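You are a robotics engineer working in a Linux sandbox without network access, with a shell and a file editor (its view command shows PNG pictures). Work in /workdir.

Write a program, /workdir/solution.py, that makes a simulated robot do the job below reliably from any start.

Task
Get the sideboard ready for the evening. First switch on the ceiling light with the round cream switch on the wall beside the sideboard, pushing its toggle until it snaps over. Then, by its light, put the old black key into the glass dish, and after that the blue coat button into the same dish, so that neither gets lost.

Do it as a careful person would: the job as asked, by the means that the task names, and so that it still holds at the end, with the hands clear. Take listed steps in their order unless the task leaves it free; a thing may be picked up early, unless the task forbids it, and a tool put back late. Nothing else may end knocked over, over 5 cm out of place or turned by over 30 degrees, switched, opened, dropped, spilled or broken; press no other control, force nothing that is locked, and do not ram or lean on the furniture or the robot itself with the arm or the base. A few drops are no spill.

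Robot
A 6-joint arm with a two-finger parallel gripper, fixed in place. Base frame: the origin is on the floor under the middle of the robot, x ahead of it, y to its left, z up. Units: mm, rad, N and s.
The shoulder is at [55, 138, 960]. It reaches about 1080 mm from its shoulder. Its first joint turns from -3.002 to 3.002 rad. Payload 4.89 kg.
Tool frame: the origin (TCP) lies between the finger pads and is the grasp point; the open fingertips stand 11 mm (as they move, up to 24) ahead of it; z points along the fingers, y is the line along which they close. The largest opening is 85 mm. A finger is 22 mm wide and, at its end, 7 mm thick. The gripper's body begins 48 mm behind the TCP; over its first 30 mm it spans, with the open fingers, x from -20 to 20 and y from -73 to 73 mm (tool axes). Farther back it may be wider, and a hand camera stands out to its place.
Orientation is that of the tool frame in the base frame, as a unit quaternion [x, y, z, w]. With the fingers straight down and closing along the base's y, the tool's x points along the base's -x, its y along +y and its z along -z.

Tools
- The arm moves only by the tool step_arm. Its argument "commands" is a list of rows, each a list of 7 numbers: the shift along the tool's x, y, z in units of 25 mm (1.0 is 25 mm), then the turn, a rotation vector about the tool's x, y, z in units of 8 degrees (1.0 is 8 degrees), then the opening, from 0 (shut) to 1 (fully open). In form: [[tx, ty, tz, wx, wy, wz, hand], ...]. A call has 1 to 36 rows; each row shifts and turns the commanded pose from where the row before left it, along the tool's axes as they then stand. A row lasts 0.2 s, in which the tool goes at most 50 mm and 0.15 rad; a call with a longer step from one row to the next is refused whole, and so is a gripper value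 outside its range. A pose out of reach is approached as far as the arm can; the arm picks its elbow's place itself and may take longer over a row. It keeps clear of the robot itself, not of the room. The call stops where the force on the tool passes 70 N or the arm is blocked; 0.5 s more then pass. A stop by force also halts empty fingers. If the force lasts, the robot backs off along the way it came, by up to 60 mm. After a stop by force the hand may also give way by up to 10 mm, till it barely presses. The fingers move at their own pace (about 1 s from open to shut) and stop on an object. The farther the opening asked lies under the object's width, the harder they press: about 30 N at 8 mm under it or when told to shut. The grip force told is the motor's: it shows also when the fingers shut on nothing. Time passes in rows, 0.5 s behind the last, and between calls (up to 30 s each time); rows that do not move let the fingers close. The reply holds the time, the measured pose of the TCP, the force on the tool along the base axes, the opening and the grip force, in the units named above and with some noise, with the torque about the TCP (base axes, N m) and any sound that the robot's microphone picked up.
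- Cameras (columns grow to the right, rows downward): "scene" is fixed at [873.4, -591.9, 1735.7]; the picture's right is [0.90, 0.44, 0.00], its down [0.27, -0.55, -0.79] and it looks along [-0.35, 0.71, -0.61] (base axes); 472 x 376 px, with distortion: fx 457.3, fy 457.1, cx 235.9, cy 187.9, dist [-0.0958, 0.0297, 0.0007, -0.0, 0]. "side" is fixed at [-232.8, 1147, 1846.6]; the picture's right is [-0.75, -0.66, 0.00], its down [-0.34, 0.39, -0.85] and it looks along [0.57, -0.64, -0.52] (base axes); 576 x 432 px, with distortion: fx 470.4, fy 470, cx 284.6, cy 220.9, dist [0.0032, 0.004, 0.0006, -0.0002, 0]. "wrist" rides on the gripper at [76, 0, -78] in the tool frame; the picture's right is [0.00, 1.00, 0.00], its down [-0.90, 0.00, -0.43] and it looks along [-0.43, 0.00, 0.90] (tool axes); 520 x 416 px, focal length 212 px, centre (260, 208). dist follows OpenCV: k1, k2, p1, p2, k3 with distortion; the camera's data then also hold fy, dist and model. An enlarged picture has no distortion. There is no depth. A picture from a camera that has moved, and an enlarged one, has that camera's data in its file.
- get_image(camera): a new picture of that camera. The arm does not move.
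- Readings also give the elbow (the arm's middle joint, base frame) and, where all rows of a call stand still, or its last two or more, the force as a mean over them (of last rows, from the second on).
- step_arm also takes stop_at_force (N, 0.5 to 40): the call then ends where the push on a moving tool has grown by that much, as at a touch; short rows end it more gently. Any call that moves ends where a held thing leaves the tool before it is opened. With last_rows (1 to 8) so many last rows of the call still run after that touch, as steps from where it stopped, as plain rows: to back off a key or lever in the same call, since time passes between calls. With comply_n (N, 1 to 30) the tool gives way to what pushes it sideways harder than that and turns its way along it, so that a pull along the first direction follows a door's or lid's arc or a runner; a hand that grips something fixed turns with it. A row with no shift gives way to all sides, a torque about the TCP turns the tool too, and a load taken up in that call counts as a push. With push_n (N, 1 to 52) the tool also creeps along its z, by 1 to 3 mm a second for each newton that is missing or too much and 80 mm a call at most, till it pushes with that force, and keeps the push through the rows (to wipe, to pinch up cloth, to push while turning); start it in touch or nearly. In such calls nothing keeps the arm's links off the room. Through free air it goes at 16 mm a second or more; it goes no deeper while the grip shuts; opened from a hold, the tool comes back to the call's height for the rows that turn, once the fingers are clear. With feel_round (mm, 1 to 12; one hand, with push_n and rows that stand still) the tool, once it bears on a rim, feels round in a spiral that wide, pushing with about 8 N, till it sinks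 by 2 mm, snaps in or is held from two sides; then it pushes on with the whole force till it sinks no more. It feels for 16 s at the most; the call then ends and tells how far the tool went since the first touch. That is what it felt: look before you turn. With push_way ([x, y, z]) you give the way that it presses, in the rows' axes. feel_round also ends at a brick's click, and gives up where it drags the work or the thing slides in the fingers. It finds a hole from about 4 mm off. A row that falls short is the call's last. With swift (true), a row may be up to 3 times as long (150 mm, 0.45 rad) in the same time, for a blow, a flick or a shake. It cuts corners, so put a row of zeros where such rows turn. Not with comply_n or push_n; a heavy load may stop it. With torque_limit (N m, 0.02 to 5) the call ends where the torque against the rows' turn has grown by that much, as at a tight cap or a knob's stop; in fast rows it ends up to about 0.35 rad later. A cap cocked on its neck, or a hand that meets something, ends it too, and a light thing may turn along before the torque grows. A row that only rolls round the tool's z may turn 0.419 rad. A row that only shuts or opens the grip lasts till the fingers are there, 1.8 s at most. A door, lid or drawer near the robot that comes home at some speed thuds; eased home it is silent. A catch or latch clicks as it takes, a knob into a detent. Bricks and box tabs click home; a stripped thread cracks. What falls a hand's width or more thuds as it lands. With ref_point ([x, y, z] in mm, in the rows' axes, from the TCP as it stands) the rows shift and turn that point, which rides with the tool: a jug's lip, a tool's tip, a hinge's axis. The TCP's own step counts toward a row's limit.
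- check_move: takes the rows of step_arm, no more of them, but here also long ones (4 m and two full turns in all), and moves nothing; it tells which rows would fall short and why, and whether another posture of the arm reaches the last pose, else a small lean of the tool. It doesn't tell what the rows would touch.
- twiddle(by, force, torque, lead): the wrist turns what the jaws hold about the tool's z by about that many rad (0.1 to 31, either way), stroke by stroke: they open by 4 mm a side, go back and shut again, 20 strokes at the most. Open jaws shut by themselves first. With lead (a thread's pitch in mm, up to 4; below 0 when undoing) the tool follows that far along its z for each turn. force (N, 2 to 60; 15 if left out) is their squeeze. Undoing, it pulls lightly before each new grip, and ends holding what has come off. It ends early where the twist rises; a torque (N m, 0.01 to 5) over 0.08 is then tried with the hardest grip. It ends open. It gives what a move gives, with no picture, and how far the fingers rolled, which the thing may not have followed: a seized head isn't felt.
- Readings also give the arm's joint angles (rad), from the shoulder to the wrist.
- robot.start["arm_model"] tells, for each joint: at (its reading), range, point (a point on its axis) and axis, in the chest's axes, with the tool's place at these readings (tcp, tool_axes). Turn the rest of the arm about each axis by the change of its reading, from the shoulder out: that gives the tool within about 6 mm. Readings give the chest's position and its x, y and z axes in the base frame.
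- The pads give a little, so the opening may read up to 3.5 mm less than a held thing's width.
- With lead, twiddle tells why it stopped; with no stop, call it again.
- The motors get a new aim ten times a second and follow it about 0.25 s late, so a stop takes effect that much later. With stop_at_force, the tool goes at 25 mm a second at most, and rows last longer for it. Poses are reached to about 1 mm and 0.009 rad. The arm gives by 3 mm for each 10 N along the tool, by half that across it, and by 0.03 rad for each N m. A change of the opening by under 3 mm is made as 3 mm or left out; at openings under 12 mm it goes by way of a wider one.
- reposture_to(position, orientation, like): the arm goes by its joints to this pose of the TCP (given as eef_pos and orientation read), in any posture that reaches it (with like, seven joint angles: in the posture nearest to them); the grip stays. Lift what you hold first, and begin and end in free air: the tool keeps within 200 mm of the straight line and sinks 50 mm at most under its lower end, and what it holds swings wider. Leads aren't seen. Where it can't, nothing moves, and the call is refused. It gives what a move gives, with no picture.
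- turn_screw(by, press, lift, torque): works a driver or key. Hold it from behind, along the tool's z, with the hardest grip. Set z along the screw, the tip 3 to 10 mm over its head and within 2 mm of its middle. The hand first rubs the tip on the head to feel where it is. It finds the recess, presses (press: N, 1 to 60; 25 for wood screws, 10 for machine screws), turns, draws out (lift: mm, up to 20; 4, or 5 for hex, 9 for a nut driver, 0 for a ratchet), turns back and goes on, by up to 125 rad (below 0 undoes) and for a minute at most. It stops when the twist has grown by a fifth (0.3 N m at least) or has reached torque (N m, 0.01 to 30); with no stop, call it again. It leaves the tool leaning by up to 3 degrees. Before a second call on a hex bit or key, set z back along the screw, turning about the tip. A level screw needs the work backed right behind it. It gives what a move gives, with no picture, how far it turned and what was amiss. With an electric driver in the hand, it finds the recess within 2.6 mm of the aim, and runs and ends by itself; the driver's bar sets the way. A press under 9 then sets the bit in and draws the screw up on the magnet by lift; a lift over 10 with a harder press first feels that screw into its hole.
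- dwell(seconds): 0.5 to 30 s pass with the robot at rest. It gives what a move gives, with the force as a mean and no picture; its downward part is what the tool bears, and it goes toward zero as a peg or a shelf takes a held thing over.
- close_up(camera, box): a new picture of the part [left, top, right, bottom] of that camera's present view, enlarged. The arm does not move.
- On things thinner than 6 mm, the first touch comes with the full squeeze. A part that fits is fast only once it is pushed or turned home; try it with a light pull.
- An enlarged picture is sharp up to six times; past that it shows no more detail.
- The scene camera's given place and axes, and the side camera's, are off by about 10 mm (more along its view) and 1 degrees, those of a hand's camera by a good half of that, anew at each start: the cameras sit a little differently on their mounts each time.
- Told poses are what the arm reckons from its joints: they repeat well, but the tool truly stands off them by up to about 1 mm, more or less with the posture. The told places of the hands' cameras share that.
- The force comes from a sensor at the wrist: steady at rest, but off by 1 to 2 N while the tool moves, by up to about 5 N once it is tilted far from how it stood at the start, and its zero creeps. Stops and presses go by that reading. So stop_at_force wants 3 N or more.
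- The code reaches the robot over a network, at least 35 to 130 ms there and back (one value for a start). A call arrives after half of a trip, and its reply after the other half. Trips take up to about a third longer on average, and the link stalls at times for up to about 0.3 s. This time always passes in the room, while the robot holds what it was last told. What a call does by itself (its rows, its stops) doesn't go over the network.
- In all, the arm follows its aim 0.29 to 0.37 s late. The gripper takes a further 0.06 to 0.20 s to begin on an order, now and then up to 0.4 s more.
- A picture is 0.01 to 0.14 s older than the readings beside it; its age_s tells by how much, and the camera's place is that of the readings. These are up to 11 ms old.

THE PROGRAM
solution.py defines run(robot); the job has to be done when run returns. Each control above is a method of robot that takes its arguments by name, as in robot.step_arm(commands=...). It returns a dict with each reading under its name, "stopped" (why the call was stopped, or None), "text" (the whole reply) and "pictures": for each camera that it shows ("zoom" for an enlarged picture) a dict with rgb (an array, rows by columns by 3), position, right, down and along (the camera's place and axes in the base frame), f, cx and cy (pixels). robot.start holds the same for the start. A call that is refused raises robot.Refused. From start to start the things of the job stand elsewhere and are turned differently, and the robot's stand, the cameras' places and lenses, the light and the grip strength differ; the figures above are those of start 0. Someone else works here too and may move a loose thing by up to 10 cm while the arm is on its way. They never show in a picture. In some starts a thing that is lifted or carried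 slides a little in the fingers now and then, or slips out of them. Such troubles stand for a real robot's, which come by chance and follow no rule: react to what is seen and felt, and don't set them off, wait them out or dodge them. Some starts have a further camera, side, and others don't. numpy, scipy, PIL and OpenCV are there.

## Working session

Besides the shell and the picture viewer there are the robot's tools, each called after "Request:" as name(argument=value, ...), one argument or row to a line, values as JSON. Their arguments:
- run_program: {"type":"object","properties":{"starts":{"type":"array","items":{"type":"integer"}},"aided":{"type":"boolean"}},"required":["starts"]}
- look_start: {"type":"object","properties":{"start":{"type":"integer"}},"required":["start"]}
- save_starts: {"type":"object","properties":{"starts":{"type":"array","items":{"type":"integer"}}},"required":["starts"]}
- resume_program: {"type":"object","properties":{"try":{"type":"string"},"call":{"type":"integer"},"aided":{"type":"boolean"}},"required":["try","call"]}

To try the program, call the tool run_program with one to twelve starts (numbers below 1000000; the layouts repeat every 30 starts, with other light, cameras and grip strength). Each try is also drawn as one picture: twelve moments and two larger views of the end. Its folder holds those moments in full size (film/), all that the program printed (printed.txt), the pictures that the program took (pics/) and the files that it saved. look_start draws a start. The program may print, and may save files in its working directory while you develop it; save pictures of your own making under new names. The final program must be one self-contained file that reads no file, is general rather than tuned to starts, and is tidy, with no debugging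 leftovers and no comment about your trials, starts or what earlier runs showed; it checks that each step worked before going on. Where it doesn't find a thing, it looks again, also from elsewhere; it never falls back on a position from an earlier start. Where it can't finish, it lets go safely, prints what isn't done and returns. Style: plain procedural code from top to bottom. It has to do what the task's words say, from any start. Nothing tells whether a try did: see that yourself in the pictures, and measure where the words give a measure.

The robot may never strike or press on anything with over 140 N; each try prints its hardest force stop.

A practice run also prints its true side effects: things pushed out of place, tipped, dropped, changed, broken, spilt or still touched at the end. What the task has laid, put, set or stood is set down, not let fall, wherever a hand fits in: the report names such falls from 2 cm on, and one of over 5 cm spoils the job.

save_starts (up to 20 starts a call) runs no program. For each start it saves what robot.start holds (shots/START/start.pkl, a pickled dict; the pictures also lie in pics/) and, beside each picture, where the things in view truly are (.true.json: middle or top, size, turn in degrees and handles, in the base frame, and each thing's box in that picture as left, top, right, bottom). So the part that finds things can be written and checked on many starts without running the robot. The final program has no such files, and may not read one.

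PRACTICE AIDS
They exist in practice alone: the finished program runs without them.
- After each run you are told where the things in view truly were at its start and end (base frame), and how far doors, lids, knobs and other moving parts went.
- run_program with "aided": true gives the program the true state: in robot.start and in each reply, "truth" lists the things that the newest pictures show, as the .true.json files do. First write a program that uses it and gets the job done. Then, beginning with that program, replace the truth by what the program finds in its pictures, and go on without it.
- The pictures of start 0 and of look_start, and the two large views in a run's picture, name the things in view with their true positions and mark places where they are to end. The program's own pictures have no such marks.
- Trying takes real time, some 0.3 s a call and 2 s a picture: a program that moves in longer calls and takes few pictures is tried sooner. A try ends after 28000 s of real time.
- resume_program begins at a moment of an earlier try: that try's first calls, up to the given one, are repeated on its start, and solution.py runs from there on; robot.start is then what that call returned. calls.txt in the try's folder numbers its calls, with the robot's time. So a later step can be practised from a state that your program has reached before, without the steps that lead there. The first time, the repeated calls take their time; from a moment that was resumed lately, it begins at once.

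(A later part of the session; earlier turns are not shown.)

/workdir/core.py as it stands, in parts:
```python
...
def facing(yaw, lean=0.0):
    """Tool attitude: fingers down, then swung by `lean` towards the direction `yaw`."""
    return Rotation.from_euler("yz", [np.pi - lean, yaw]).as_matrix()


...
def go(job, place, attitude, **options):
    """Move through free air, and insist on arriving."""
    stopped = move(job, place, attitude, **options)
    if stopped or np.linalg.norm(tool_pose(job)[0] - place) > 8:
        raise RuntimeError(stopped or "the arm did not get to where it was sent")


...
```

```bash
cd /workdir && ls && sed -n 1,340p core.py
```

```text
aided2.py
aided_full.py
cal.pkl
cal2.pkl
cal3.pkl
core.py
core_v1.py
data.py
exp_btn.txt
exp_drag.txt
explib.txt
harness.txt
mont.py
pics
provoke.txt
reach.py
runs
shots
solution.py
start0
stats.py
summ.py
summ2.py
t1.py
t10.py
t11.py
t12.py
t13.py
t14.py
t15.py
t16.py
t17.py
t18.py
t19.py
t1lib.py
t2.py
t20.py
t3.py
t4.py
t5.py
t6.py
t7.py
t8.py
t9.py
v
vis.py
"""Switch on the ceiling light, then lay the key and the coat button in the glass dish.

Everything is found with the wrist camera. Lengths are in mm and angles in rad. The dict `job`
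holds the robot, its last reply and what has been measured so far.
"""
import itertools

import cv2
import numpy as np
from scipy.optimize import least_squares, minimize
from scipy.spatial.transform import Rotation

UP = np.array([0.0, 0.0, 1.0])
OPEN = 85.0
SHOULDER = np.array([60.0, 0.0, 960.0])  # where the arm's first two axes cross
ARM_SPAN = 808.0                         # from there to the wrist, with the elbow nearly straight
DISH_RADIUS, DISH_HEIGHT = 65.0, 41.0
TALL = 160.0                             # height allowed for anything that is not seen to be lower
CELL = 4.0                               # pitch of the map of obstacles
GOOD_MATCH = 0.42


# ---------------------------------------------------------------- geometry

def facing(yaw, lean=0.0):
    """Tool attitude: fingers down, then swung by `lean` towards the direction `yaw`."""
    return Rotation.from_euler("yz", [np.pi - lean, yaw]).as_matrix()


def bearing(place):
    return np.arctan2(place[1] - SHOULDER[1], place[0] - SHOULDER[0])


def wrapped(angle, half=np.pi):
    return (angle + half) % (2 * half) - half


def stretch(place, attitude):
    """Distance from the shoulder to the wrist that a tool pose (or a stack of them) calls for."""
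    along = attitude[..., 2]
    wrist = place - 242 * along - SHOULDER
    swing = np.arctan2(wrist[..., 1], wrist[..., 0]) - np.arcsin(134 / np.hypot(wrist[..., 0], wrist[..., 1]))
    side = np.stack([-np.sin(swing), np.cos(swing), 0 * swing], -1)
    link = np.cross(along, side)
    return np.linalg.norm(wrist - 134 * side - 100 * link / np.linalg.norm(link, axis=-1, keepdims=True), axis=-1)


def within_reach(place, attitude):
    """The attitude, leaned outward just enough for the arm to reach the place."""
    hinge = np.array([np.sin(bearing(place)), -np.cos(bearing(place)), 0.0])
    for lean in np.radians(range(50)):
        leaned = Rotation.from_rotvec(hinge * lean).as_matrix() @ attitude
        if stretch(place, leaned) < ARM_SPAN:
            break
    return leaned


def fingertip(opening):
    """How far the fingertips stand ahead of the TCP."""
    return np.sqrt(57 ** 2 - (opening / 2 - 6) ** 2) - 32.7


def hand_parts(opening):
    """Corners, in the tool frame, of convex pieces that cover fingers, links and palm."""
    def section(half, inner, outer, z):
        return [(x, y, z) for x in (-half, half) for y in (inner, outer)]
    tip, gap = fingertip(opening), opening / 2
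    finger = np.array(section(11, gap, gap + 7, tip) + section(13, gap, gap + 18, tip - 38))
    links = np.array(section(18, gap + 2, gap + 24, tip - 40) + section(20, 5, max(62, gap + 31), -52)
                     + section(20, 0, 68, -70))
    palm = np.array(section(32, -35, 35, -62) + section(32, -35, 35, -70))
    return [finger, finger * [1, -1, 1], links, links * [1, -1, 1], palm]


def hand_points(opening):
    """Points of the hand, its body and its camera that could meet something first."""
    body = [(x, y, -68) for x in (-45, 60, 105) for y in (-35, 0, 35)]
    return np.vstack(hand_parts(opening) + [body])


def plane(centre, half, height, pitch):
    """A level grid of points."""
    x, y = np.meshgrid(*(np.arange(c - h, c + h, pitch) for c, h in zip(centre, half)), indexing="ij")
    return np.dstack([x, y, np.full_like(x, height)])


# ---------------------------------------------------------------- what the things look like

def stencil(covers):
    """Points and weights that measure the contrast between the inside of an outline and its fringe."""
    grid = plane((0.5, 0.5), (80, 80), 0.0, 1.0)
    body = covers(grid[..., 0], grid[..., 1])
    inside = body & (cv2.distanceTransform(body.astype(np.uint8), cv2.DIST_L2, 5) < 12)
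    fringe = ~body & (cv2.distanceTransform((~body).astype(np.uint8), cv2.DIST_L2, 5) < 7)
    weights = inside / inside.sum() - fringe / fringe.sum()
    return grid[inside | fringe], weights[inside | fringe]


def key_outline(x, y):
    bow = abs(np.hypot(x + 36, y) - 13.2) < 3
    shank = (abs(y) < 3.4) & (x > -22) & (x < 54)
    bit = (abs(x - 42.5) < 9) & (abs(y - 8) < 7.5)
    return bow | shank | bit


KEY = dict(name="key", cue="dark", stencil=stencil(key_outline), width=32.0, thickness=9.0,
           turns=Rotation.from_euler("xz", list(itertools.product((0, 180), range(0, 360, 6))), True).as_matrix())
BUTTON = dict(name="button", cue="navy", stencil=stencil(lambda x, y: np.hypot(x, y) < 14), width=28.0,
              thickness=5.0, turns=[np.eye(3)])
DISH = dict(name="dish", cue="pale", stencil=stencil(lambda x, y: np.hypot(x, y) < DISH_RADIUS), turns=[np.eye(3)])


# ---------------------------------------------------------------- moving

def tool_pose(job):
    reply = job["reply"]
    return np.array(reply["eef_pos"], float), Rotation.from_quat(reply["orientation"]).as_matrix()


def between(start, goal, count):
    """count + 1 evenly spaced poses from one (place, attitude) to another."""
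    spin = Rotation.from_matrix(start[1].T @ goal[1]).as_rotvec()
    return [(start[0] + (goal[0] - start[0]) * share, start[1] @ Rotation.from_rotvec(spin * share).as_matrix())
            for share in np.linspace(0, 1, count + 1)]


def move(job, place, attitude, stride=40.0, **options):
    """Move the tool straight to a pose. Returns why the robot stopped on the way, or None."""
    start = tool_pose(job)
    spin = Rotation.from_matrix(start[1].T @ attitude).as_rotvec()
    count = 1 + int(max(np.linalg.norm(place - start[0]) / stride, np.linalg.norm(spin) / 0.14))
    rows = [np.r_[axes.T @ (place - start[0]) / count / 25, np.degrees(spin) / count / 8,
                  job["opening"] / OPEN].tolist() for _, axes in between(start, (place, attitude), count)[:-1]]
    for first in range(0, count, 36):
        job["reply"] = job["robot"].step_arm(commands=rows[first:first + 36], **options)
        if job["reply"]["stopped"]:
            break
    return job["reply"]["stopped"]


def go(job, place, attitude, **options):
    """Move through free air, and insist on arriving."""
    stopped = move(job, place, attitude, **options)
    if stopped or np.linalg.norm(tool_pose(job)[0] - place) > 8:
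        raise RuntimeError(stopped or "the arm did not get to where it was sent")


def feel(job, shift, force):
    """Shift the tool slowly until it touches something."""
    place, attitude = tool_pose(job)
    move(job, place + shift, attitude, stride=3.0, stop_at_force=force)


def set_opening(job, opening):
    if opening != job["opening"]:
        job["opening"] = opening
        job["reply"] = job["robot"].step_arm(commands=[[0, 0, 0, 0, 0, 0, opening / OPEN]] * 3)


def holds(job, thing):
    return abs(job["reply"]["grip_width"] - thing["width"]) < 5 and job["reply"]["grip_force"] > 5


def aloft(job, place):
    """A place over the given one that is clear of tall things below and of the wall shelf above."""
    return np.array([min(place[0], job["switch"][0] - 255), place[1], job["top"] + TALL + 25])


def rise(job):
    """Draw the hand straight up, then out from under the shelf to the height for travelling."""
    place, attitude = tool_pose(job)
    if job["top"] is not None and place[2] < aloft(job, place)[2] - 10:
        for stop in (np.array([*place[:2], max(place[2], job["top"] + 105)]), aloft(job, place)):
            move(job, stop, within_reach(stop, attitude), stride=25.0)


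# ---------------------------------------------------------------- pictures

def remount(view, mount):
    """The view with its camera shifted and turned, in its own axes, by the six numbers of `mount`."""
    return dict(view, origin=view["origin"] + view["axes"] @ mount[:3],
                axes=view["axes"] @ Rotation.from_rotvec(mount[3:]).as_matrix())


def as_view(picture, mount):
    axes = np.column_stack([picture["right"], picture["down"], picture["along"]])
    view = dict(rgb=np.asarray(picture["rgb"], np.float32), origin=np.array(picture["position"], float),
                axes=Rotation.from_matrix(axes).as_matrix(), f=picture["f"],
                centre=np.array([picture["cx"], picture["cy"]]) - 0.5)
    return remount(view, mount)


def project(view, points):
    local = (points - view["origin"]) @ view["axes"]
    return view["f"] * local[..., :2] / np.maximum(local[..., 2:], 1.0) + view["centre"]


def disc(radius):
    return cv2.getStructuringElement(cv2.MORPH_ELLIPSE, (2 * radius + 1, 2 * radius + 1))


def with_cues(view, place, attitude, opening):
    """Add maps from 0 to 1: pale (not wood), dark and navy (dark and blue). The hand is NaN in them."""
    hand = np.zeros(view["rgb"].shape[:2], np.uint8)
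    for part in hand_parts(opening):
        pixels = project(view, place + part @ attitude.T).round().astype(np.int32)
        cv2.fillConvexPoly(hand, cv2.convexHull(pixels), 1)
    hand = cv2.dilate(hand, disc(3)) > 0
    red, green, blue = cv2.split(cv2.GaussianBlur(view["rgb"], (0, 0), 0.7) + 4)
    redness = np.log(red / green) - 0.5 * np.log(green / blue)  # little changed by a warm or cold cast
    wood = max(np.percentile(redness[~hand], 85), 0.1)
    pale = np.clip((0.72 - redness / wood) / 0.35, 0, 1)
    warmth = np.maximum(red - 0.6 * blue, 1)                    # stays low in bluish highlights
    around = cv2.morphologyEx(warmth, cv2.MORPH_CLOSE, np.ones((51, 51), np.uint8))
    dark = np.clip((0.6 - warmth / around) / 0.35, 0, 1)
    navy = dark * np.clip((np.log(blue / red) + 0.15) / 0.2, 0, 1)
    cues = dict(pale=pale, dark=dark, navy=navy)
    return dict(view, **{name: np.where(hand, np.nan, cue).astype(np.float32) for name, cue in cues.items()})


def look(job):
    """Let the arm settle and take a picture."""
    job["reply"] = job["robot"].dwell(seconds=0.5)
    view = as_view(job["robot"].get_image(camera="wrist")["pictures"]["wrist"], job["mount"])
    return with_cues(view, *tool_pose(job), job["reply"]["grip_width"])


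def enlarge(job, pixel, half):
    """An enlarged picture of the present view, `half` pixels to each side of a pixel."""
    reach = np.array([half, 0.8 * half])
    middle = np.clip(pixel, reach, [520, 416] - reach)
    box = [int(edge) for edge in (*(middle - reach), *(middle + reach))]
    return as_view(job["robot"].close_up(camera="wrist", box=box)["pictures"]["zoom"], job["mount"])


# ---------------------------------------------------------------- the light switch

def brass_spots(view):
    """Pixels of the likeliest small brass spots with a light ring round them, the best first."""
    relief = np.log((view["rgb"] + 8) / (cv2.medianBlur(view["rgb"].astype(np.uint8), 31) + 8.0))
    brass = cv2.GaussianBlur(np.minimum(-relief[..., 2], 2 * (relief[..., 0] - relief[..., 2])), (0, 0), 0.9)
    ring = cv2.erode(cv2.GaussianBlur(view["rgb"][..., 2], (0, 0), 2), disc(24) - np.pad(disc(19), 5))
    score = brass * ring ** 3 * np.isfinite(view["dark"])
    rows, columns = np.nonzero(score == cv2.dilate(score, disc(15)))
    return np.column_stack([columns, rows])[np.argsort(-score[rows, columns])[:3]]


def toggle_in(view, largest):
    """The toggle's ball in an enlarged picture, as the widest circle in a compact brass patch; or None."""
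    relief = np.log(cv2.GaussianBlur(view["rgb"], (0, 0), 1) + 8)
    relief -= np.median(relief, (0, 1))
    yellow = relief[..., 0] - relief[..., 2]
    patches = ((relief[..., 2] < -0.6) | (yellow > 0.25)).astype(np.uint8)
    outlines = cv2.findContours(patches, cv2.RETR_EXTERNAL, cv2.CHAIN_APPROX_NONE)[0]
    for outline in sorted(outlines, key=cv2.contourArea, reverse=True)[:8]:
        patch = cv2.drawContours(np.zeros_like(patches), [outline], 0, 1, -1)
        depth = cv2.distanceTransform(patch, cv2.DIST_L2, cv2.DIST_MASK_PRECISE)
        inside = patch > 0
        compact = 6 < depth.max() < largest and inside.sum() < 8 * depth.max() ** 2
        if compact and np.median(yellow[inside]) > 0.3 and np.median(relief[inside, 2]) < -0.5:
            pixel = np.argwhere(depth > 0.9 * depth.max()).mean(0)[::-1]
            stem = np.argwhere(inside).mean(0)[::-1] - pixel
            return dict(view=view, pixel=pixel, radius=depth.max(), stem=view["axes"][:, :2] @ stem)
    return None


def sight_toggle(job, place, ball=None):
    """Look for the toggle from a place: round its ball if that is known, else all over the picture."""
    go(job, np.array(place, float), facing(0, np.radians(65)))
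    set_opening(job, OPEN)
    view = look(job)
    for pixel in brass_spots(view) if ball is None else [project(view, ball)]:
        sighting = toggle_in(enlarge(job, pixel, 44), 24 if ball is None else 48)
        if sighting:
            return sighting
    return None


def ball_errors(sightings, ball, mount):
    """By how many milliradians each sighting misses the ball."""
    return np.ravel([1000 * (project(remount(s["view"], mount), ball) - s["pixel"]) / s["view"]["f"]
                     for s in sightings])


def triangulate(sightings):
    """Where the ball is, or None if the sightings do not agree on a ball of a toggle's size."""
    view = sightings[-1]["view"]
    fit = least_squares(lambda ball: ball_errors(sightings, ball, np.zeros(6)),
                        view["origin"] + 300 * view["axes"][:, 2])
    radius = sightings[-1]["radius"] / view["f"] * np.linalg.norm(fit.x - view["origin"])
    return fit.x if abs(fit.fun).max() < 25 and 3 < radius < 8 else None


def fingertip_edges(view):
    """Innermost column and topmost row of the left and the right fingertip, seen against the wall."""
    grey = cv2.GaussianBlur(view["rgb"].mean(2), (0, 0), 1)
    black = (grey < 0.5 * np.median(grey)).astype(np.uint8)
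    edges = []
    for half, innermost, inward in ((np.s_[:, :200], np.max, 0.5), (np.s_[:, 320:], np.min, -0.5)):
        count, labels, stats, _ = cv2.connectedComponentsWithStats(black[half])
        if count < 2:
            raise RuntimeError("the fingertips do not show against the wall")
        rows, columns = np.nonzero(labels == 1 + stats[1:, cv2.CC_STAT_AREA].argmax())
        column = innermost(columns[rows < rows.min() + 90]) + (half[1].start or 0)
        edges.append((column + inward, rows.min() - 0.5))
    return np.array(edges)


def calibrate(job, sightings, ball):
    """Fit how the camera sits on its mount to the fingertips and the ball. Returns the ball's place."""
    view = enlarge(job, (260, 280), 120)
    edges = fingertip_edges(view)
    place, attitude = tool_pose(job)
    corners = place + np.array([(-11, -42.5, 11), (-11, 42.5, 11), (11, -46, 11), (11, 46, 11)]) @ attitude.T

    def errors(guess):
        pixels = project(remount(view, guess[:6]), corners)
        tips = np.r_[pixels[:2, 0] - edges[:, 0], pixels[2:, 1] - edges[:, 1]] * 700 / view["f"]
        return np.r_[ball_errors(sightings, guess[6:], guess[:6]), tips, guess[:3] / 10, guess[3:6] / 0.012]

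    fit = least_squares(errors, np.r_[np.zeros(6), ball], x_scale="jac")
    if abs(fit.fun).max() > 6:
        raise RuntimeError("the camera's pictures do not agree with each other")
    job["mount"] = fit.x[:6]
    return fit.x[6:]


def find_switch(job, height):
    """Find the toggle from afar, then from near. Returns its ball and the last, nearest sighting."""
    sightings, ball = [], None
    for across in (-100, -230, 30, -360):
        sighting = sight_toggle(job, (470, across, height))
        if sighting:
            sightings = sightings[-1:] + [sighting]
            ball = triangulate(sightings) if len(sightings) > 1 else None
        if ball is not None:
            break
    for offset in ((-120, -50, 20), (-110, 50, 20), (-70, 15, 10)):
        sighting = None if ball is None else sight_toggle(job, ball + offset, ball)
        if sighting is None:
```

```bash
cd /workdir && sed -n 340,700p core.py
```

```text
        if sighting is None:
            raise RuntimeError("the light switch was not found")
        sightings.append(sighting)
        ball = triangulate(sightings)
    return calibrate(job, sightings, ball), sighting


def switch_on(job):
    """Push the toggle over with the shut fingertips and see that it has stayed there."""
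    for height in (1310, 1380, 1230):
        try:
            ball, sighting = find_switch(job, height)
            break
        except RuntimeError as error:
            print(f"Looking again: {error}.")
    else:
        raise RuntimeError("the light switch could not be located")
    job["switch"] = ball
    way = np.sign(sighting["stem"][2]) * UP  # from the ball towards its pivot
    lookout, pointing = tool_pose(job)[0], facing(0, np.radians(75))
    for overlap in (7, 10, 13):
        set_opening(job, 0.0)
        start = ball + [overlap, 0, 0] - 33 * way - fingertip(0) * pointing[:, 2]
        go(job, start - [35, 0, 0], pointing)
        feel(job, [35, 0, 0], 5)
        feel(job, 40 * way, 5)
        go(job, tool_pose(job)[0] - [35, 0, 0] - 8 * way, pointing)
        sighting = sight_toggle(job, lookout, ball)
        if sighting:
            view = sighting["view"]
            before, after = (np.linalg.norm(project(view, ball + travel * way) - sighting["pixel"])
                             for travel in (0, 18))
            if after < before:
                go(job, ball - [320, 0, 0], facing(0, np.radians(65)))
                return
    raise RuntimeError("the toggle did not snap over")


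# ---------------------------------------------------------------- finding things on the sideboard

def sample(views, cue, points):
    """A cue at a grid of points, one layer per view; NaN where that view does not show the point."""
    return np.array([cv2.remap(view[cue], project(view, points).astype(np.float32), None, cv2.INTER_LINEAR,
                               borderValue=np.nan) for view in views])


def blend(layers):
    """Halfway between the mean and the least of the layers, so that what all views agree on stands out."""
    mean = np.nansum(layers, 0) / np.maximum(np.isfinite(layers).sum(0), 1)
    return ((mean + np.fmin(mean, np.fmin.reduce(layers))) / 2).astype(np.float32)


def refine(views, thing, place, axes):
    """Fit a thing's outline to the views. Its height and tilt are fitted only with several views."""
    points, weights = thing["stencil"]
    stereo, oblong = len(views) > 1, len(thing["turns"]) > 1
    steps = np.diag([2, 2, 4, 0, 0.1, 0.03])[[True, True, stereo, False, stereo and oblong, oblong]]

    def pose(amounts):
        change = amounts @ steps
        return place + change[:3], axes @ Rotation.from_rotvec(change[3:]).as_matrix()

    def misfit(amounts):
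        middle, turned = pose(amounts)
        return -blend(sample(views, thing["cue"], (middle + points @ turned.T)[None]))[0] @ weights

    simplex = np.vstack([np.zeros(len(steps)), np.eye(len(steps))])
    best = minimize(misfit, simplex[0], method="Nelder-Mead",
                    options=dict(initial_simplex=simplex, xatol=0.05, fatol=0.001))
    middle, turned = pose(best.x)
    return dict(place=middle, axes=turned, score=-best.fun)


def find(views, thing, centre, half, heights):
    """Search a rectangle at several heights for a thing. Returns its place and axes, or None."""
    points, weights = thing["stencil"]
    size = 2 * np.ceil(np.linalg.norm(points, axis=1).max() / 2) + 1
    bins = np.arange(-size, size + 1, 2)
    kernels = [np.histogram2d(*(points @ axes.T)[:, :2].T, bins, weights=weights)[0] for axes in thing["turns"]]
    starts = []
    for height in heights:
        grid = plane(centre, half, height, 2.0)
        picture = blend(sample(views, thing["cue"], grid))
        scores = np.array([cv2.filter2D(picture, -1, kernel, borderType=cv2.BORDER_CONSTANT) for kernel in kernels])
        which, row, column = np.unravel_index(scores.argmax(), scores.shape)
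        starts.append((scores.max(), grid[row, column], thing["turns"][which]))
    starts.sort(key=lambda start: -start[0])
    best = max((refine(views, thing, place, axes) for _, place, axes in starts[:4]), key=lambda fit: fit["score"])
    return best if best["score"] > GOOD_MATCH else None


def find_loose(job, views, thing, centre, half):
    """Find the key or the button, which may lie on the top, on another thing or in the dish."""
    lowest = job["top"] + thing["thickness"] / 2
    found = find(views, thing, centre, half, lowest + np.arange(0, DISH_HEIGHT + 5, 7))
    if found:
        found["place"][2] = max(found["place"][2], lowest)
    return found


def map_obstacles(job, views):
    """Map the heights of what else stands on the top, with a sloping margin round each thing."""
    grid = plane(*job["region"], job["top"], CELL)
    layers = sample(views, "pale", grid)
    wood = cv2.morphologyEx((np.fmax.reduce(layers) < 0.5).astype(np.uint8), cv2.MORPH_OPEN, disc(1))
    outline = max(cv2.findContours(wood, cv2.RETR_EXTERNAL, cv2.CHAIN_APPROX_NONE)[0], key=cv2.contourArea)
    board = cv2.fillConvexPoly(np.zeros_like(wood), cv2.boxPoints(cv2.minAreaRect(outline)).astype(np.int32), 1)
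    covered = cv2.erode(board, disc(3)) & (np.fmin.reduce(layers) > 0.5)
    covered[np.linalg.norm((grid - job["dish"])[..., :2], axis=2) < DISH_RADIUS + 3] = 0
    count, labels = cv2.connectedComponents(cv2.morphologyEx(cv2.morphologyEx(covered, cv2.MORPH_OPEN, disc(4)),
                                                             cv2.MORPH_CLOSE, disc(4)))
    job["obstacles"] = np.zeros(wood.shape)
    for label in range(1, count):
        footprint = labels == label
        for height in np.arange(8, TALL + 1, 4):  # up to where some view sees wood through the footprint
            if np.mean(np.fmin.reduce(sample(views, "pale", grid[footprint][None] + height * UP)) < 0.5) > 0.2:
                break
        distance = CELL * cv2.distanceTransform((~footprint).astype(np.uint8), cv2.DIST_L2, 5)
        job["obstacles"] = np.maximum(job["obstacles"], height - 8 * np.maximum(distance - CELL, 0))


def ground(job, points):
    """The height of whatever lies under each point: the top, an obstacle or the dish."""
    centre, half = job["region"]
    cells = np.clip(np.rint((points[..., :2] - centre + half) / CELL), 0, np.array(job["obstacles"].shape) - 1)
    radius = np.linalg.norm((points - job["dish"])[..., :2], axis=-1)
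    dish = np.interp(radius, DISH_RADIUS + np.array([-25, -12, -4, 4, 9]), [5, 16, DISH_HEIGHT, DISH_HEIGHT, 0])
    return job["top"] + np.maximum(job["obstacles"][cells[..., 0].astype(int), cells[..., 1].astype(int)], dish)


def survey(job, round_number):
    """Look over the whole sideboard, each round from other places; find the dish and map the rest."""
    rise(job)
    back, aside = ((0, 0), (60, 70), (25, -70))[round_number % 3]
    stops = [np.array([job["switch"][0] - 325 - back, job["switch"][1] + along + aside, 1130])
             for along in (310, 480, 650, 820)]
    views = []
    for stop in stops if tool_pose(job)[0][1] < np.mean(stops, 0)[1] else stops[::-1]:
        go(job, stop, within_reach(stop, facing(bearing(stop) / 3, np.radians(10))))
        views.append(look(job))
    job["region"] = job["switch"][:2] + [-230, 620], np.array([300, 520])
    dish = find(views, DISH, *job["region"], np.arange(700.0, 1000.0, 10))
    if dish is None:
        raise RuntimeError("the dish was not found")
    job["dish"], job["top"] = dish["place"], dish["place"][2] - DISH_HEIGHT
    map_obstacles(job, views)
    job["survey"] = views


def inspect(job, thing, place, round_number):
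    """Look at a place from two sides. Returns the thing if it is there, and keeps the dish up to date."""
    rise(job)
    yaw = bearing(place) + (0, -0.5, 0.5)[round_number % 3]
    views = []
    for side in (-55, 55):
        stop = aloft(job, place + facing(yaw) @ [0, side, 0])
        go(job, stop, within_reach(stop, facing(yaw)))
        views.append(look(job))
    if np.linalg.norm((place - job["dish"])[:2]) < DISH_RADIUS:
        dish = refine(views, DISH, job["dish"], np.eye(3))
        if dish["score"] < GOOD_MATCH:
            return None
        job["dish"] = dish["place"]
    found = find_loose(job, views, thing, place[:2], (100, 100))
    return found if found and np.linalg.norm((found["place"] - place)[:2]) < 50 else None


def in_dish(job, found):
    offset = found["place"] - job["dish"]
    return np.linalg.norm(offset[:2]) < DISH_RADIUS - 22 and offset[2] < -6


# ---------------------------------------------------------------- picking up and laying down

def plan_grip(job, thing, found, opening):
    """The pose for gripping, as upright and as central as the reach and the things around allow."""
    middle, length = found["place"], found["axes"][:, 0]
    if thing is KEY:
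        yaws, shifts = np.arctan2(length[1], length[0]) + np.array([0, np.pi]), (0, -9, 9, -18, 18)
    else:
        yaws, shifts = bearing(middle) + np.radians(range(-120, 121, 15)), (0,)
    cross, along = (grid.ravel() for grid in np.meshgrid(np.arange(-12, 13), np.arange(-30, 31, 2)))
    leans = Rotation.from_rotvec(np.radians(np.column_stack([cross, along, 0 * cross]))).as_matrix()
    options = []
    for yaw, shift in itertools.product(yaws, shifts):
        swivel = np.degrees(wrapped(yaw - bearing(middle)))
        if abs(swivel) > 140:  # past the last joint's range
            continue
        attitudes = facing(yaw) @ leans
        points = np.einsum("nij,kj->nki", attitudes, hand_points(opening))
        places = middle + shift * length - fingertip(opening) * attitudes[..., 2]
        places[:, 2] = (middle + shift * length)[2] - thing["thickness"] / 2 - points[..., 2].min(1)
        points += places[:, None]
        clash = np.maximum(ground(job, points) - points[..., 2] - 2, 0).max(1)
        costs = (along ** 2 + 8 * cross ** 2 + 0.3 * shift ** 2 + 0.005 * swivel ** 2 + 60 * clash
                 + 500 * np.maximum(stretch(places, attitudes) - ARM_SPAN, 0))
        best = costs.argmin()
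        options.append((costs[best], places[best], attitudes[best]))
    return min(options, key=lambda option: option[0])[1:]


def pick_up(job, thing, found):
    """Grip the thing. Returns its place and axes in the tool frame."""
    opening = thing["width"] + 16
    place, attitude = plan_grip(job, thing, found, opening)
    set_opening(job, opening)
    for stop in (aloft(job, place), np.array([*place[:2], job["top"] + 110]), place + 40 * UP):
        go(job, stop, within_reach(stop, attitude), **({} if stop[2] > job["top"] + TALL else dict(stop_at_force=5)))
    seen = refine([look(job)], thing, found["place"], found["axes"])
    if seen["score"] < GOOD_MATCH or np.linalg.norm(seen["place"] - found["place"]) > 6:
        raise RuntimeError(f"the {thing['name']} is no longer where it was")
    place, attitude = plan_grip(job, thing, seen, opening)
    go(job, place + 20 * UP, attitude, stride=10.0, stop_at_force=5)
    feel(job, -26 * UP, 4)
    if tool_pose(job)[0][2] > place[2] + thing["thickness"] + 3:
        raise RuntimeError(f"the hand met something before it got to the {thing['name']}")
    place, attitude = tool_pose(job)
    set_opening(job, 0.0)
    if not holds(job, thing):
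        set_opening(job, opening)
        raise RuntimeError(f"the fingers did not close on the {thing['name']}")
    offset, length = attitude.T @ (seen["place"] - place), attitude.T @ seen["axes"][:, 0]
    tilt = np.arctan(-length[2] / length[0]) if thing is KEY else 0.0
    return offset * [1, 0, 1], Rotation.from_euler("y", tilt).as_matrix()  # the jaws centre and align it


def plan_laying(job, thing, grip):
    """The tool pose that holds the thing level over its spot in the dish, at the height of the rim."""
    spot, held_yaw = job["dish"].copy(), np.arctan2(*-tool_pose(job)[1][1::-1, 0])
    swivel = wrapped(held_yaw - bearing(tool_pose(job)[0]))
    yaw = bearing(spot) + swivel / 2
    if thing is BUTTON:  # beside the key, on the roomier side, with the jaws along it
        length = job["key"]["axes"][:, 0]
        yaw += wrapped(np.arctan2(length[1], length[0]) + np.pi / 2 - yaw, np.pi / 2)
        away = -facing(yaw)[:, 0]
        key_offset = (job["key"]["place"] - spot) @ away
        side = 1 if key_offset < 2 else -1
        spot += away * side * max(side * key_offset + (KEY["width"] + BUTTON["width"]) / 2 + 3, 10)
    attitude = facing(yaw) @ grip[1].T
    return spot - attitude @ grip[0], attitude


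def carry(job, thing, grip, place, attitude):
    """Take the thing, as low as is safe, to just over a pose."""
    outline = grip[0] + (thing["stencil"][0][::25] + thing["thickness"] / 2 * UP) @ grip[1].T
    points = np.vstack([hand_points(thing["width"]), outline])
    start, lifted = tool_pose(job)
    lifted = within_reach(start + 55 * UP, lifted)
    height = 0.0
    for stop, axes in between((start * [1, 1, 0], lifted), (place * [1, 1, 0], attitude), 30):
        swept = stop + points @ axes.T
        height = max(height, (np.maximum(ground(job, swept), job["dish"][2]) - swept[:, 2]).max() + 9)
    start[2] = max(start[2], height)
    go(job, start, within_reach(start, lifted), stride=15.0)
    go(job, np.array([*place[:2], height]), attitude, stride=25.0)


def lay_down(job, thing, grip):
    """Carry the thing over the dish, lower it until it touches and let go. Returns where that was."""
    for round_number in range(4):
        place, attitude = plan_laying(job, thing, grip)
        carry(job, thing, grip, place, attitude)
        dish = find([look(job)], DISH, job["dish"][:2], (180, 180), [job["dish"][2]])
        if not holds(job, thing):
            raise RuntimeError(f"the {thing['name']} slipped out of the fingers")
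        before = job["dish"]
        if dish and np.linalg.norm(dish["place"] - before) < 8:
            place += (dish["place"] - before) * [0.5, 0.5, 0]
            go(job, np.array([*place[:2], tool_pose(job)[0][2]]), attitude)
            feel(job, (place[2] - DISH_HEIGHT - tool_pose(job)[0][2]) * UP, 3)
            here, attitude = tool_pose(job)
            if here[2] < place[2] or not holds(job, thing):
                set_opening(job, thing["width"] + 10)
                return here + attitude @ grip[0]
        if dish:
            job["dish"] = dish["place"]
        else:
            survey(job, round_number)
        if "key" in job:
            job["key"]["place"] = job["key"]["place"] + job["dish"] - before
    raise RuntimeError(f"the {thing['name']} could not be lowered into the dish")


def let_go(job, thing):
    """Set down the thing if it is still held, and take the hand clear."""
    job["reply"] = job["robot"].dwell(seconds=0.5)
    if job["top"] is not None and holds(job, thing):
        feel(job, (job["top"] - tool_pose(job)[0][2]) * UP, 3)
        set_opening(job, thing["width"] + 10)
    rise(job)
    set_opening(job, OPEN)


def put_in_dish(job, thing):
    """Find the thing and move it until it is seen to lie in the dish."""
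    for round_number in range(8):
        try:
            if round_number or "survey" not in job:
                survey(job, round_number)
            found = find_loose(job, job["survey"], thing, *job["region"])
            found = found and inspect(job, thing, found["place"], round_number)
            if not found:
                raise RuntimeError(f"the {thing['name']} was not found")
            if not in_dish(job, found):
                spot = lay_down(job, thing, pick_up(job, thing, found))
                let_go(job, thing)
                found = inspect(job, thing, spot, round_number)
            if found and in_dish(job, found):
                job[thing["name"]] = found
                return
            print(f"Trying again: the {thing['name']} is not seen in the dish.")
        except RuntimeError as error:
            print(f"Trying again: {error}.")
            let_go(job, thing)
    raise RuntimeError(f"the {thing['name']} could not be put into the dish")


def run(robot):
    job = dict(robot=robot, reply=robot.start, opening=OPEN, mount=np.zeros(6), top=None)
    to_do = ["switch on the light", "put the key into the dish", "put the button into the dish"]
    thing = KEY
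    try:
        switch_on(job)
        to_do.pop(0)
        for thing in (KEY, BUTTON):
            put_in_dish(job, thing)
            to_do.pop(0)
        print("Done: the light is on, and the key and the button lie in the dish.")
    except (RuntimeError, robot.Refused) as error:
        let_go(job, thing)
        print(f"Not done: {'; '.join(to_do)} ({error}).")
```

```bash
cd /workdir && cat harness.txt; echo ------; cat provoke.txt; echo ------; cat exp_drag.txt; echo ------; cat t20.py; echo -----; cat summ.py; echo ----; cat data.py; echo ----; cat mont.py
```

```text
# ======== practice harness (not part of the final program)
import pickle as _pk, sys as _sys, traceback as _tb
np.set_printoptions(precision=1, suppress=True, linewidth=200)
_LOG=[]; _T={}; _F=[None]
def _p(*a): print(*a,file=_F[0],flush=True)
class _R:
    def __init__(s,r): s.r=r; s.start=r.start; s.Refused=r.Refused; s.last=r.start; s.n=0; s.note(r.start)
    def note(s,x):
        for t in x.get('truth',[]): _T[t['name']]=t
    def __getattr__(s,n):
        def f(**k):
            x=getattr(s.r,n)(**k); s.note(x); s.n+=1
            who=[fr.name for fr in _tb.extract_stack()[:-1] if fr.name not in('run','_run','<module>','move','go','w','look')][-2:]
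            if n in('get_image','close_up'):
                _LOG.append(dict(tag=' '.join(who),pic=list(x['pictures'].values())[0],truth=dict(_T),n=s.n,mount=_JOB[0]['mount'] if _JOB else None,r={k:v for k,v in s.last.items() if k not in('pictures','truth')}))
            else:
                s.last=x
                if n!='dwell': _p(' ',s.n,'/'.join(who),x['time'],np.array(x['eef_pos']),'w',x['grip_width'],x['grip_force'],'F',x['contact_force'],(x['stopped'] or '')[11:50],x.get('heard',''))
            return x
        return f
_JOB=[]
def _wrap(name,show):
    g=globals()[name]
    def w(*a,**k):
        if a and isinstance(a[0],dict) and 'robot' in a[0] and not _JOB: _JOB.append(a[0])
        r=g(*a,**k); show(a,r); return r
    globals()[name]=w
_N=dict(key='old key',button='coat button',dish='glass dish')
def _fit(a,r):
    th=a[1]; t=_T.get(_N[th['name']])
    if r is None: _p('FIND',th['name'],len(a[0]),'none',t and t['centre']); return
    ax=r['axes'][:,0]
    _p('FIND',th['name'],len(a[0]),round(r['score'],2),r['place'],'yaw',round(np.degrees(np.arctan2(ax[1],ax[0]))),'tilt',round(np.degrees(np.arcsin(ax[2]))),*(('ERR',r['place']-t['centre']-[0,0,21 if th is DISH else .5],t['yaw'],t['tilt']) if t else ()))
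_wrap('find',_fit)
_wrap('refine',lambda a,r:_fit(a,r) if _tb.extract_stack()[-3].name in('pick_up','inspect') else None)
_wrap('sight_toggle',lambda a,r:_p('SIGHT',r and (r['pixel'],round(float(r['radius']),1),r['stem'])))
_wrap('calibrate',lambda a,r:_p('CAL',a[0]['mount'][:3],np.degrees(a[0]['mount'][3:]),r,_T.get('kitchen light switch',{}).get('pivot')))
_wrap('plan_grip',lambda a,r:_p('GRIP',r[0],'z',np.degrees(np.arcsin(r[1][2,:2])),'swivel',round(np.degrees(wrapped(np.arctan2(-r[1][1,0],-r[1][0,0])-bearing(r[0]))))))
_wrap('pick_up',lambda a,r:_p('INHAND',r[0],np.degrees(np.arcsin(r[1][0,2]))))
_wrap('map_obstacles',lambda a,r:(_p('MAP top',round(a[0]['top'],1),[(h,int((a[0]['obstacles']==h).sum())) for h in np.unique(a[0]['obstacles']).tolist() if h>0 and (a[0]['obstacles']==h).sum()>150]),_LOG[-1].update(obstacles=a[0]['obstacles'].astype(np.float32))))
_run=run
def run(robot):
    _F[0]=open('log.txt','w'); out=_sys.stdout
    class Tee:
        def write(s,t): _F[0].write(t); out.write(t[:90])
        def flush(s): pass
    _sys.stdout=Tee()
    try: _run(_R(robot))
    finally: _sys.stdout=out; _pk.dump(_LOG,open('log.pkl','wb'))
------

# ---- provoked drops
_PLAN=dict(key=2,button=1)
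_RNG=[None]
_carry=carry
def carry(job,thing,grip,place,attitude):
    if _RNG[0] is None: _RNG[0]=np.random.default_rng(int(abs(job['mount'][0])*1e4)+SEED)
    if _PLAN[thing['name']]>0:
        _PLAN[thing['name']]-=1
        p,a=tool_pose(job); d=np.linalg.norm((place-p)[:2])
        left=_RNG[0].uniform(*(LEFT[thing['name']][_PLAN[thing['name']]]))
        f=float(np.clip(1-left/d,0.05,1))
        q,b=between((p,within_reach(p+55*UP,a)),(place,attitude),100)[int(f*100)]
        _carry(job,thing,grip,q,b)
        job['reply']=job['robot'].step_arm(commands=[[0,0,0,0,0,0,.7]]*3); job['opening']=59.5
        raise RuntimeError('provoked %s %d'%(thing['name'],left))
    _carry(job,thing,grip,place,attitude)
SEED=1
LEFT=dict(key=[(15,110),(110,300)],button=[(25,90)])
------

def run(robot):
    job=dict(robot=robot,reply=robot.start,opening=85.0,mount=np.zeros(6),top=None)
    TT={}
    def T():
        for c in ('wrist','scene'):
            for t in robot.get_image(camera=c)['truth']: TT[t['name']]=t
    T(); dish=np.array(TT['glass dish']['centre'],float)
    key=np.linalg.norm((TT['old key']['centre']-dish)[:2])>30; name='old key' if key else 'coat button'
    t=TT[name]; c=np.array(t['centre'],float); away=(c-dish)*[1,1,0]; away/=np.linalg.norm(away)
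    if key:
        L=np.array([np.cos(np.radians(t['yaw'])),np.sin(np.radians(t['yaw'])),0]); L*=-np.sign(L[0]); way=np.array([-.97,0.2,0]); c=c+35*L
    else: way=away
    top=c[2]+(16 if 40<t['tilt']<140 else 5)
    a=facing(bearing(c)+wrapped(np.arctan2(way[1],way[0])-bearing(c),np.pi/2))
    set_opening(job,0.)
    p=c+30*way
    move(job,np.array([p[0],p[1],970]),a); move(job,np.array([p[0],p[1],top+24+8]),a,stride=10,stop_at_force=5)
    print(move(job,np.array([c[0],c[1],top+24+8]),a,stride=5,stop_at_force=10) and 'stop')
    feel(job,-30*UP,3); T(); print(job['reply']['eef_pos'],TT[name]['centre'],TT[name]['tilt'],TT['glass dish']['centre'])
    for k in range(2):
        p,a=tool_pose(job); move(job,p+35*way,a,stride=4,push_n=4); T(); r=job['reply']
        print(r['eef_pos'],r['contact_force'],TT[name]['centre'],TT[name]['yaw'],TT[name]['tilt'],TT['glass dish']['centre'])
    p,a=tool_pose(job); move(job,p+80*UP,a)
------
from data import *
import core
from core import *
import core_v1
def V(e): return with_cues(as_view(e['pic'],e['mount']),np.array(e['r']['eef_pos']),Rot.from_quat(e['r']['orientation']).as_matrix(),e['r']['grip_width'])
def upright(points,weights):
    turned=(weights>0)&((points[:,0]<-22)|(points[:,1]>3.4))
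    return np.where(turned[:,None],points[:,[0,2,1]],points),weights
EDGE=dict(KEY,stencil=upright(*KEY['stencil']),thickness=32.)
core.GOOD_MATCH=-1
if __name__=='__main__':
  for k in ('015_start23','015_start28','015_start27','015_start21','015_start22','014_start12'):
    L=logs(f'runs/{k}/log.pkl')[k]; piv=np.array(L[5]['truth']['kitchen light switch']['pivot'])
    idx=[i for i,e in enumerate(L) if 'obstacles' in e][-3:]
    for i in idx:
        vs=[V(e) for e in L[i-3:i+1]]; t=L[i]['truth']['old key']; job=dict(top=847.5)
        out=[]
        for th in (KEY,EDGE):
            f=find_loose(job,vs,th,piv[:2]+[-249,620],np.array([300,520])); out+= [round(f['score'],2),(f['place']-t['centre']).round()]
        print(k,t['tilt'],*out)
    # obstacle height curve
  grid=plane(piv[:2]+[-249,620],np.array([300,520]),847.5,CELL); ob=L[i]['obstacles']; fp=(ob>20)&(ob<30)&(cv2.erode((ob<100).astype(np.uint8),disc(6))>0)
  print([(h,round(float(np.mean(np.fmin.reduce(sample(vs,'pale',grid[fp][None]+h*UP))<.5)),2)) for h in range(0,36,4)])
-----
import sys,glob,re
for f in sorted(glob.glob(f'runs/{sys.argv[1]}/log.txt')):
    L=open(f).read().splitlines()
    print('==',f.split('/')[1])
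    for l in L:
        if re.match(sys.argv[2] if len(sys.argv)>2 else r'MAP|Trying|Look|Not',l): print('  ',l[:150])
----
import pickle, glob, numpy as np, cv2
from scipy.spatial.transform import Rotation as Rot
from mont import mont
np.set_printoptions(precision=2,suppress=True,linewidth=200)
def logs(pat='runs/00[89]_start*/log.pkl'):
    out={}
    for f in sorted(glob.glob(pat)): out[f.split('/')[1]]=pickle.load(open(f,'rb'))
    return out
def get(L,tag): return [e for e in L if e['tag']==tag]
def bgr(e): return np.ascontiguousarray(e['pic']['rgb'][...,::-1])
----
import sys, cv2, numpy as np
def mont(imgs, cols, scale=1.0, labels=None):
    h=max(i.shape[0] for i in imgs); w=max(i.shape[1] for i in imgs)
    rows=(len(imgs)+cols-1)//cols
    M=np.zeros((rows*h,cols*w,3),np.uint8)
    for k,i in enumerate(imgs):
        if i.ndim==2: i=cv2.cvtColor(i,cv2.COLOR_GRAY2BGR)
        i=i.copy()
        if labels: cv2.putText(i,str(labels[k]),(4,16),0,0.55,(0,255,255),2)
        M[(k//cols)*h:(k//cols)*h+i.shape[0],(k%cols)*w:(k%cols)*w+i.shape[1]]=i
    return cv2.resize(M,None,fx=scale,fy=scale,interpolation=cv2.INTER_AREA if scale<1 else cv2.INTER_CUBIC)
if __name__=='__main__':
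    out=sys.argv[1]; cols=int(sys.argv[2]); sc=float(sys.argv[3]); fs=sys.argv[4:]
    cv2.imwrite(out,mont([cv2.imread(f) for f in fs],cols,sc,[f.replace('/pics','').replace('.png','')[-28:] for f in fs]))
```

```bash
cd /workdir && python - <<'E'
s=open('core.py').read()
s=s.replace('''    """Push the toggle over with the shut fingertips and see that it has stayed there."""
''','''    """Push the toggle over with the shut fingertips and see that it has stayed there."""
    go(job, np.array([430.0, -100.0, 1350.0]), facing(0))
''')
open('core.py','w').write(s)
E
cp core.py solution.py; cp core.py core_v2.py
```

```text
(no output)
```

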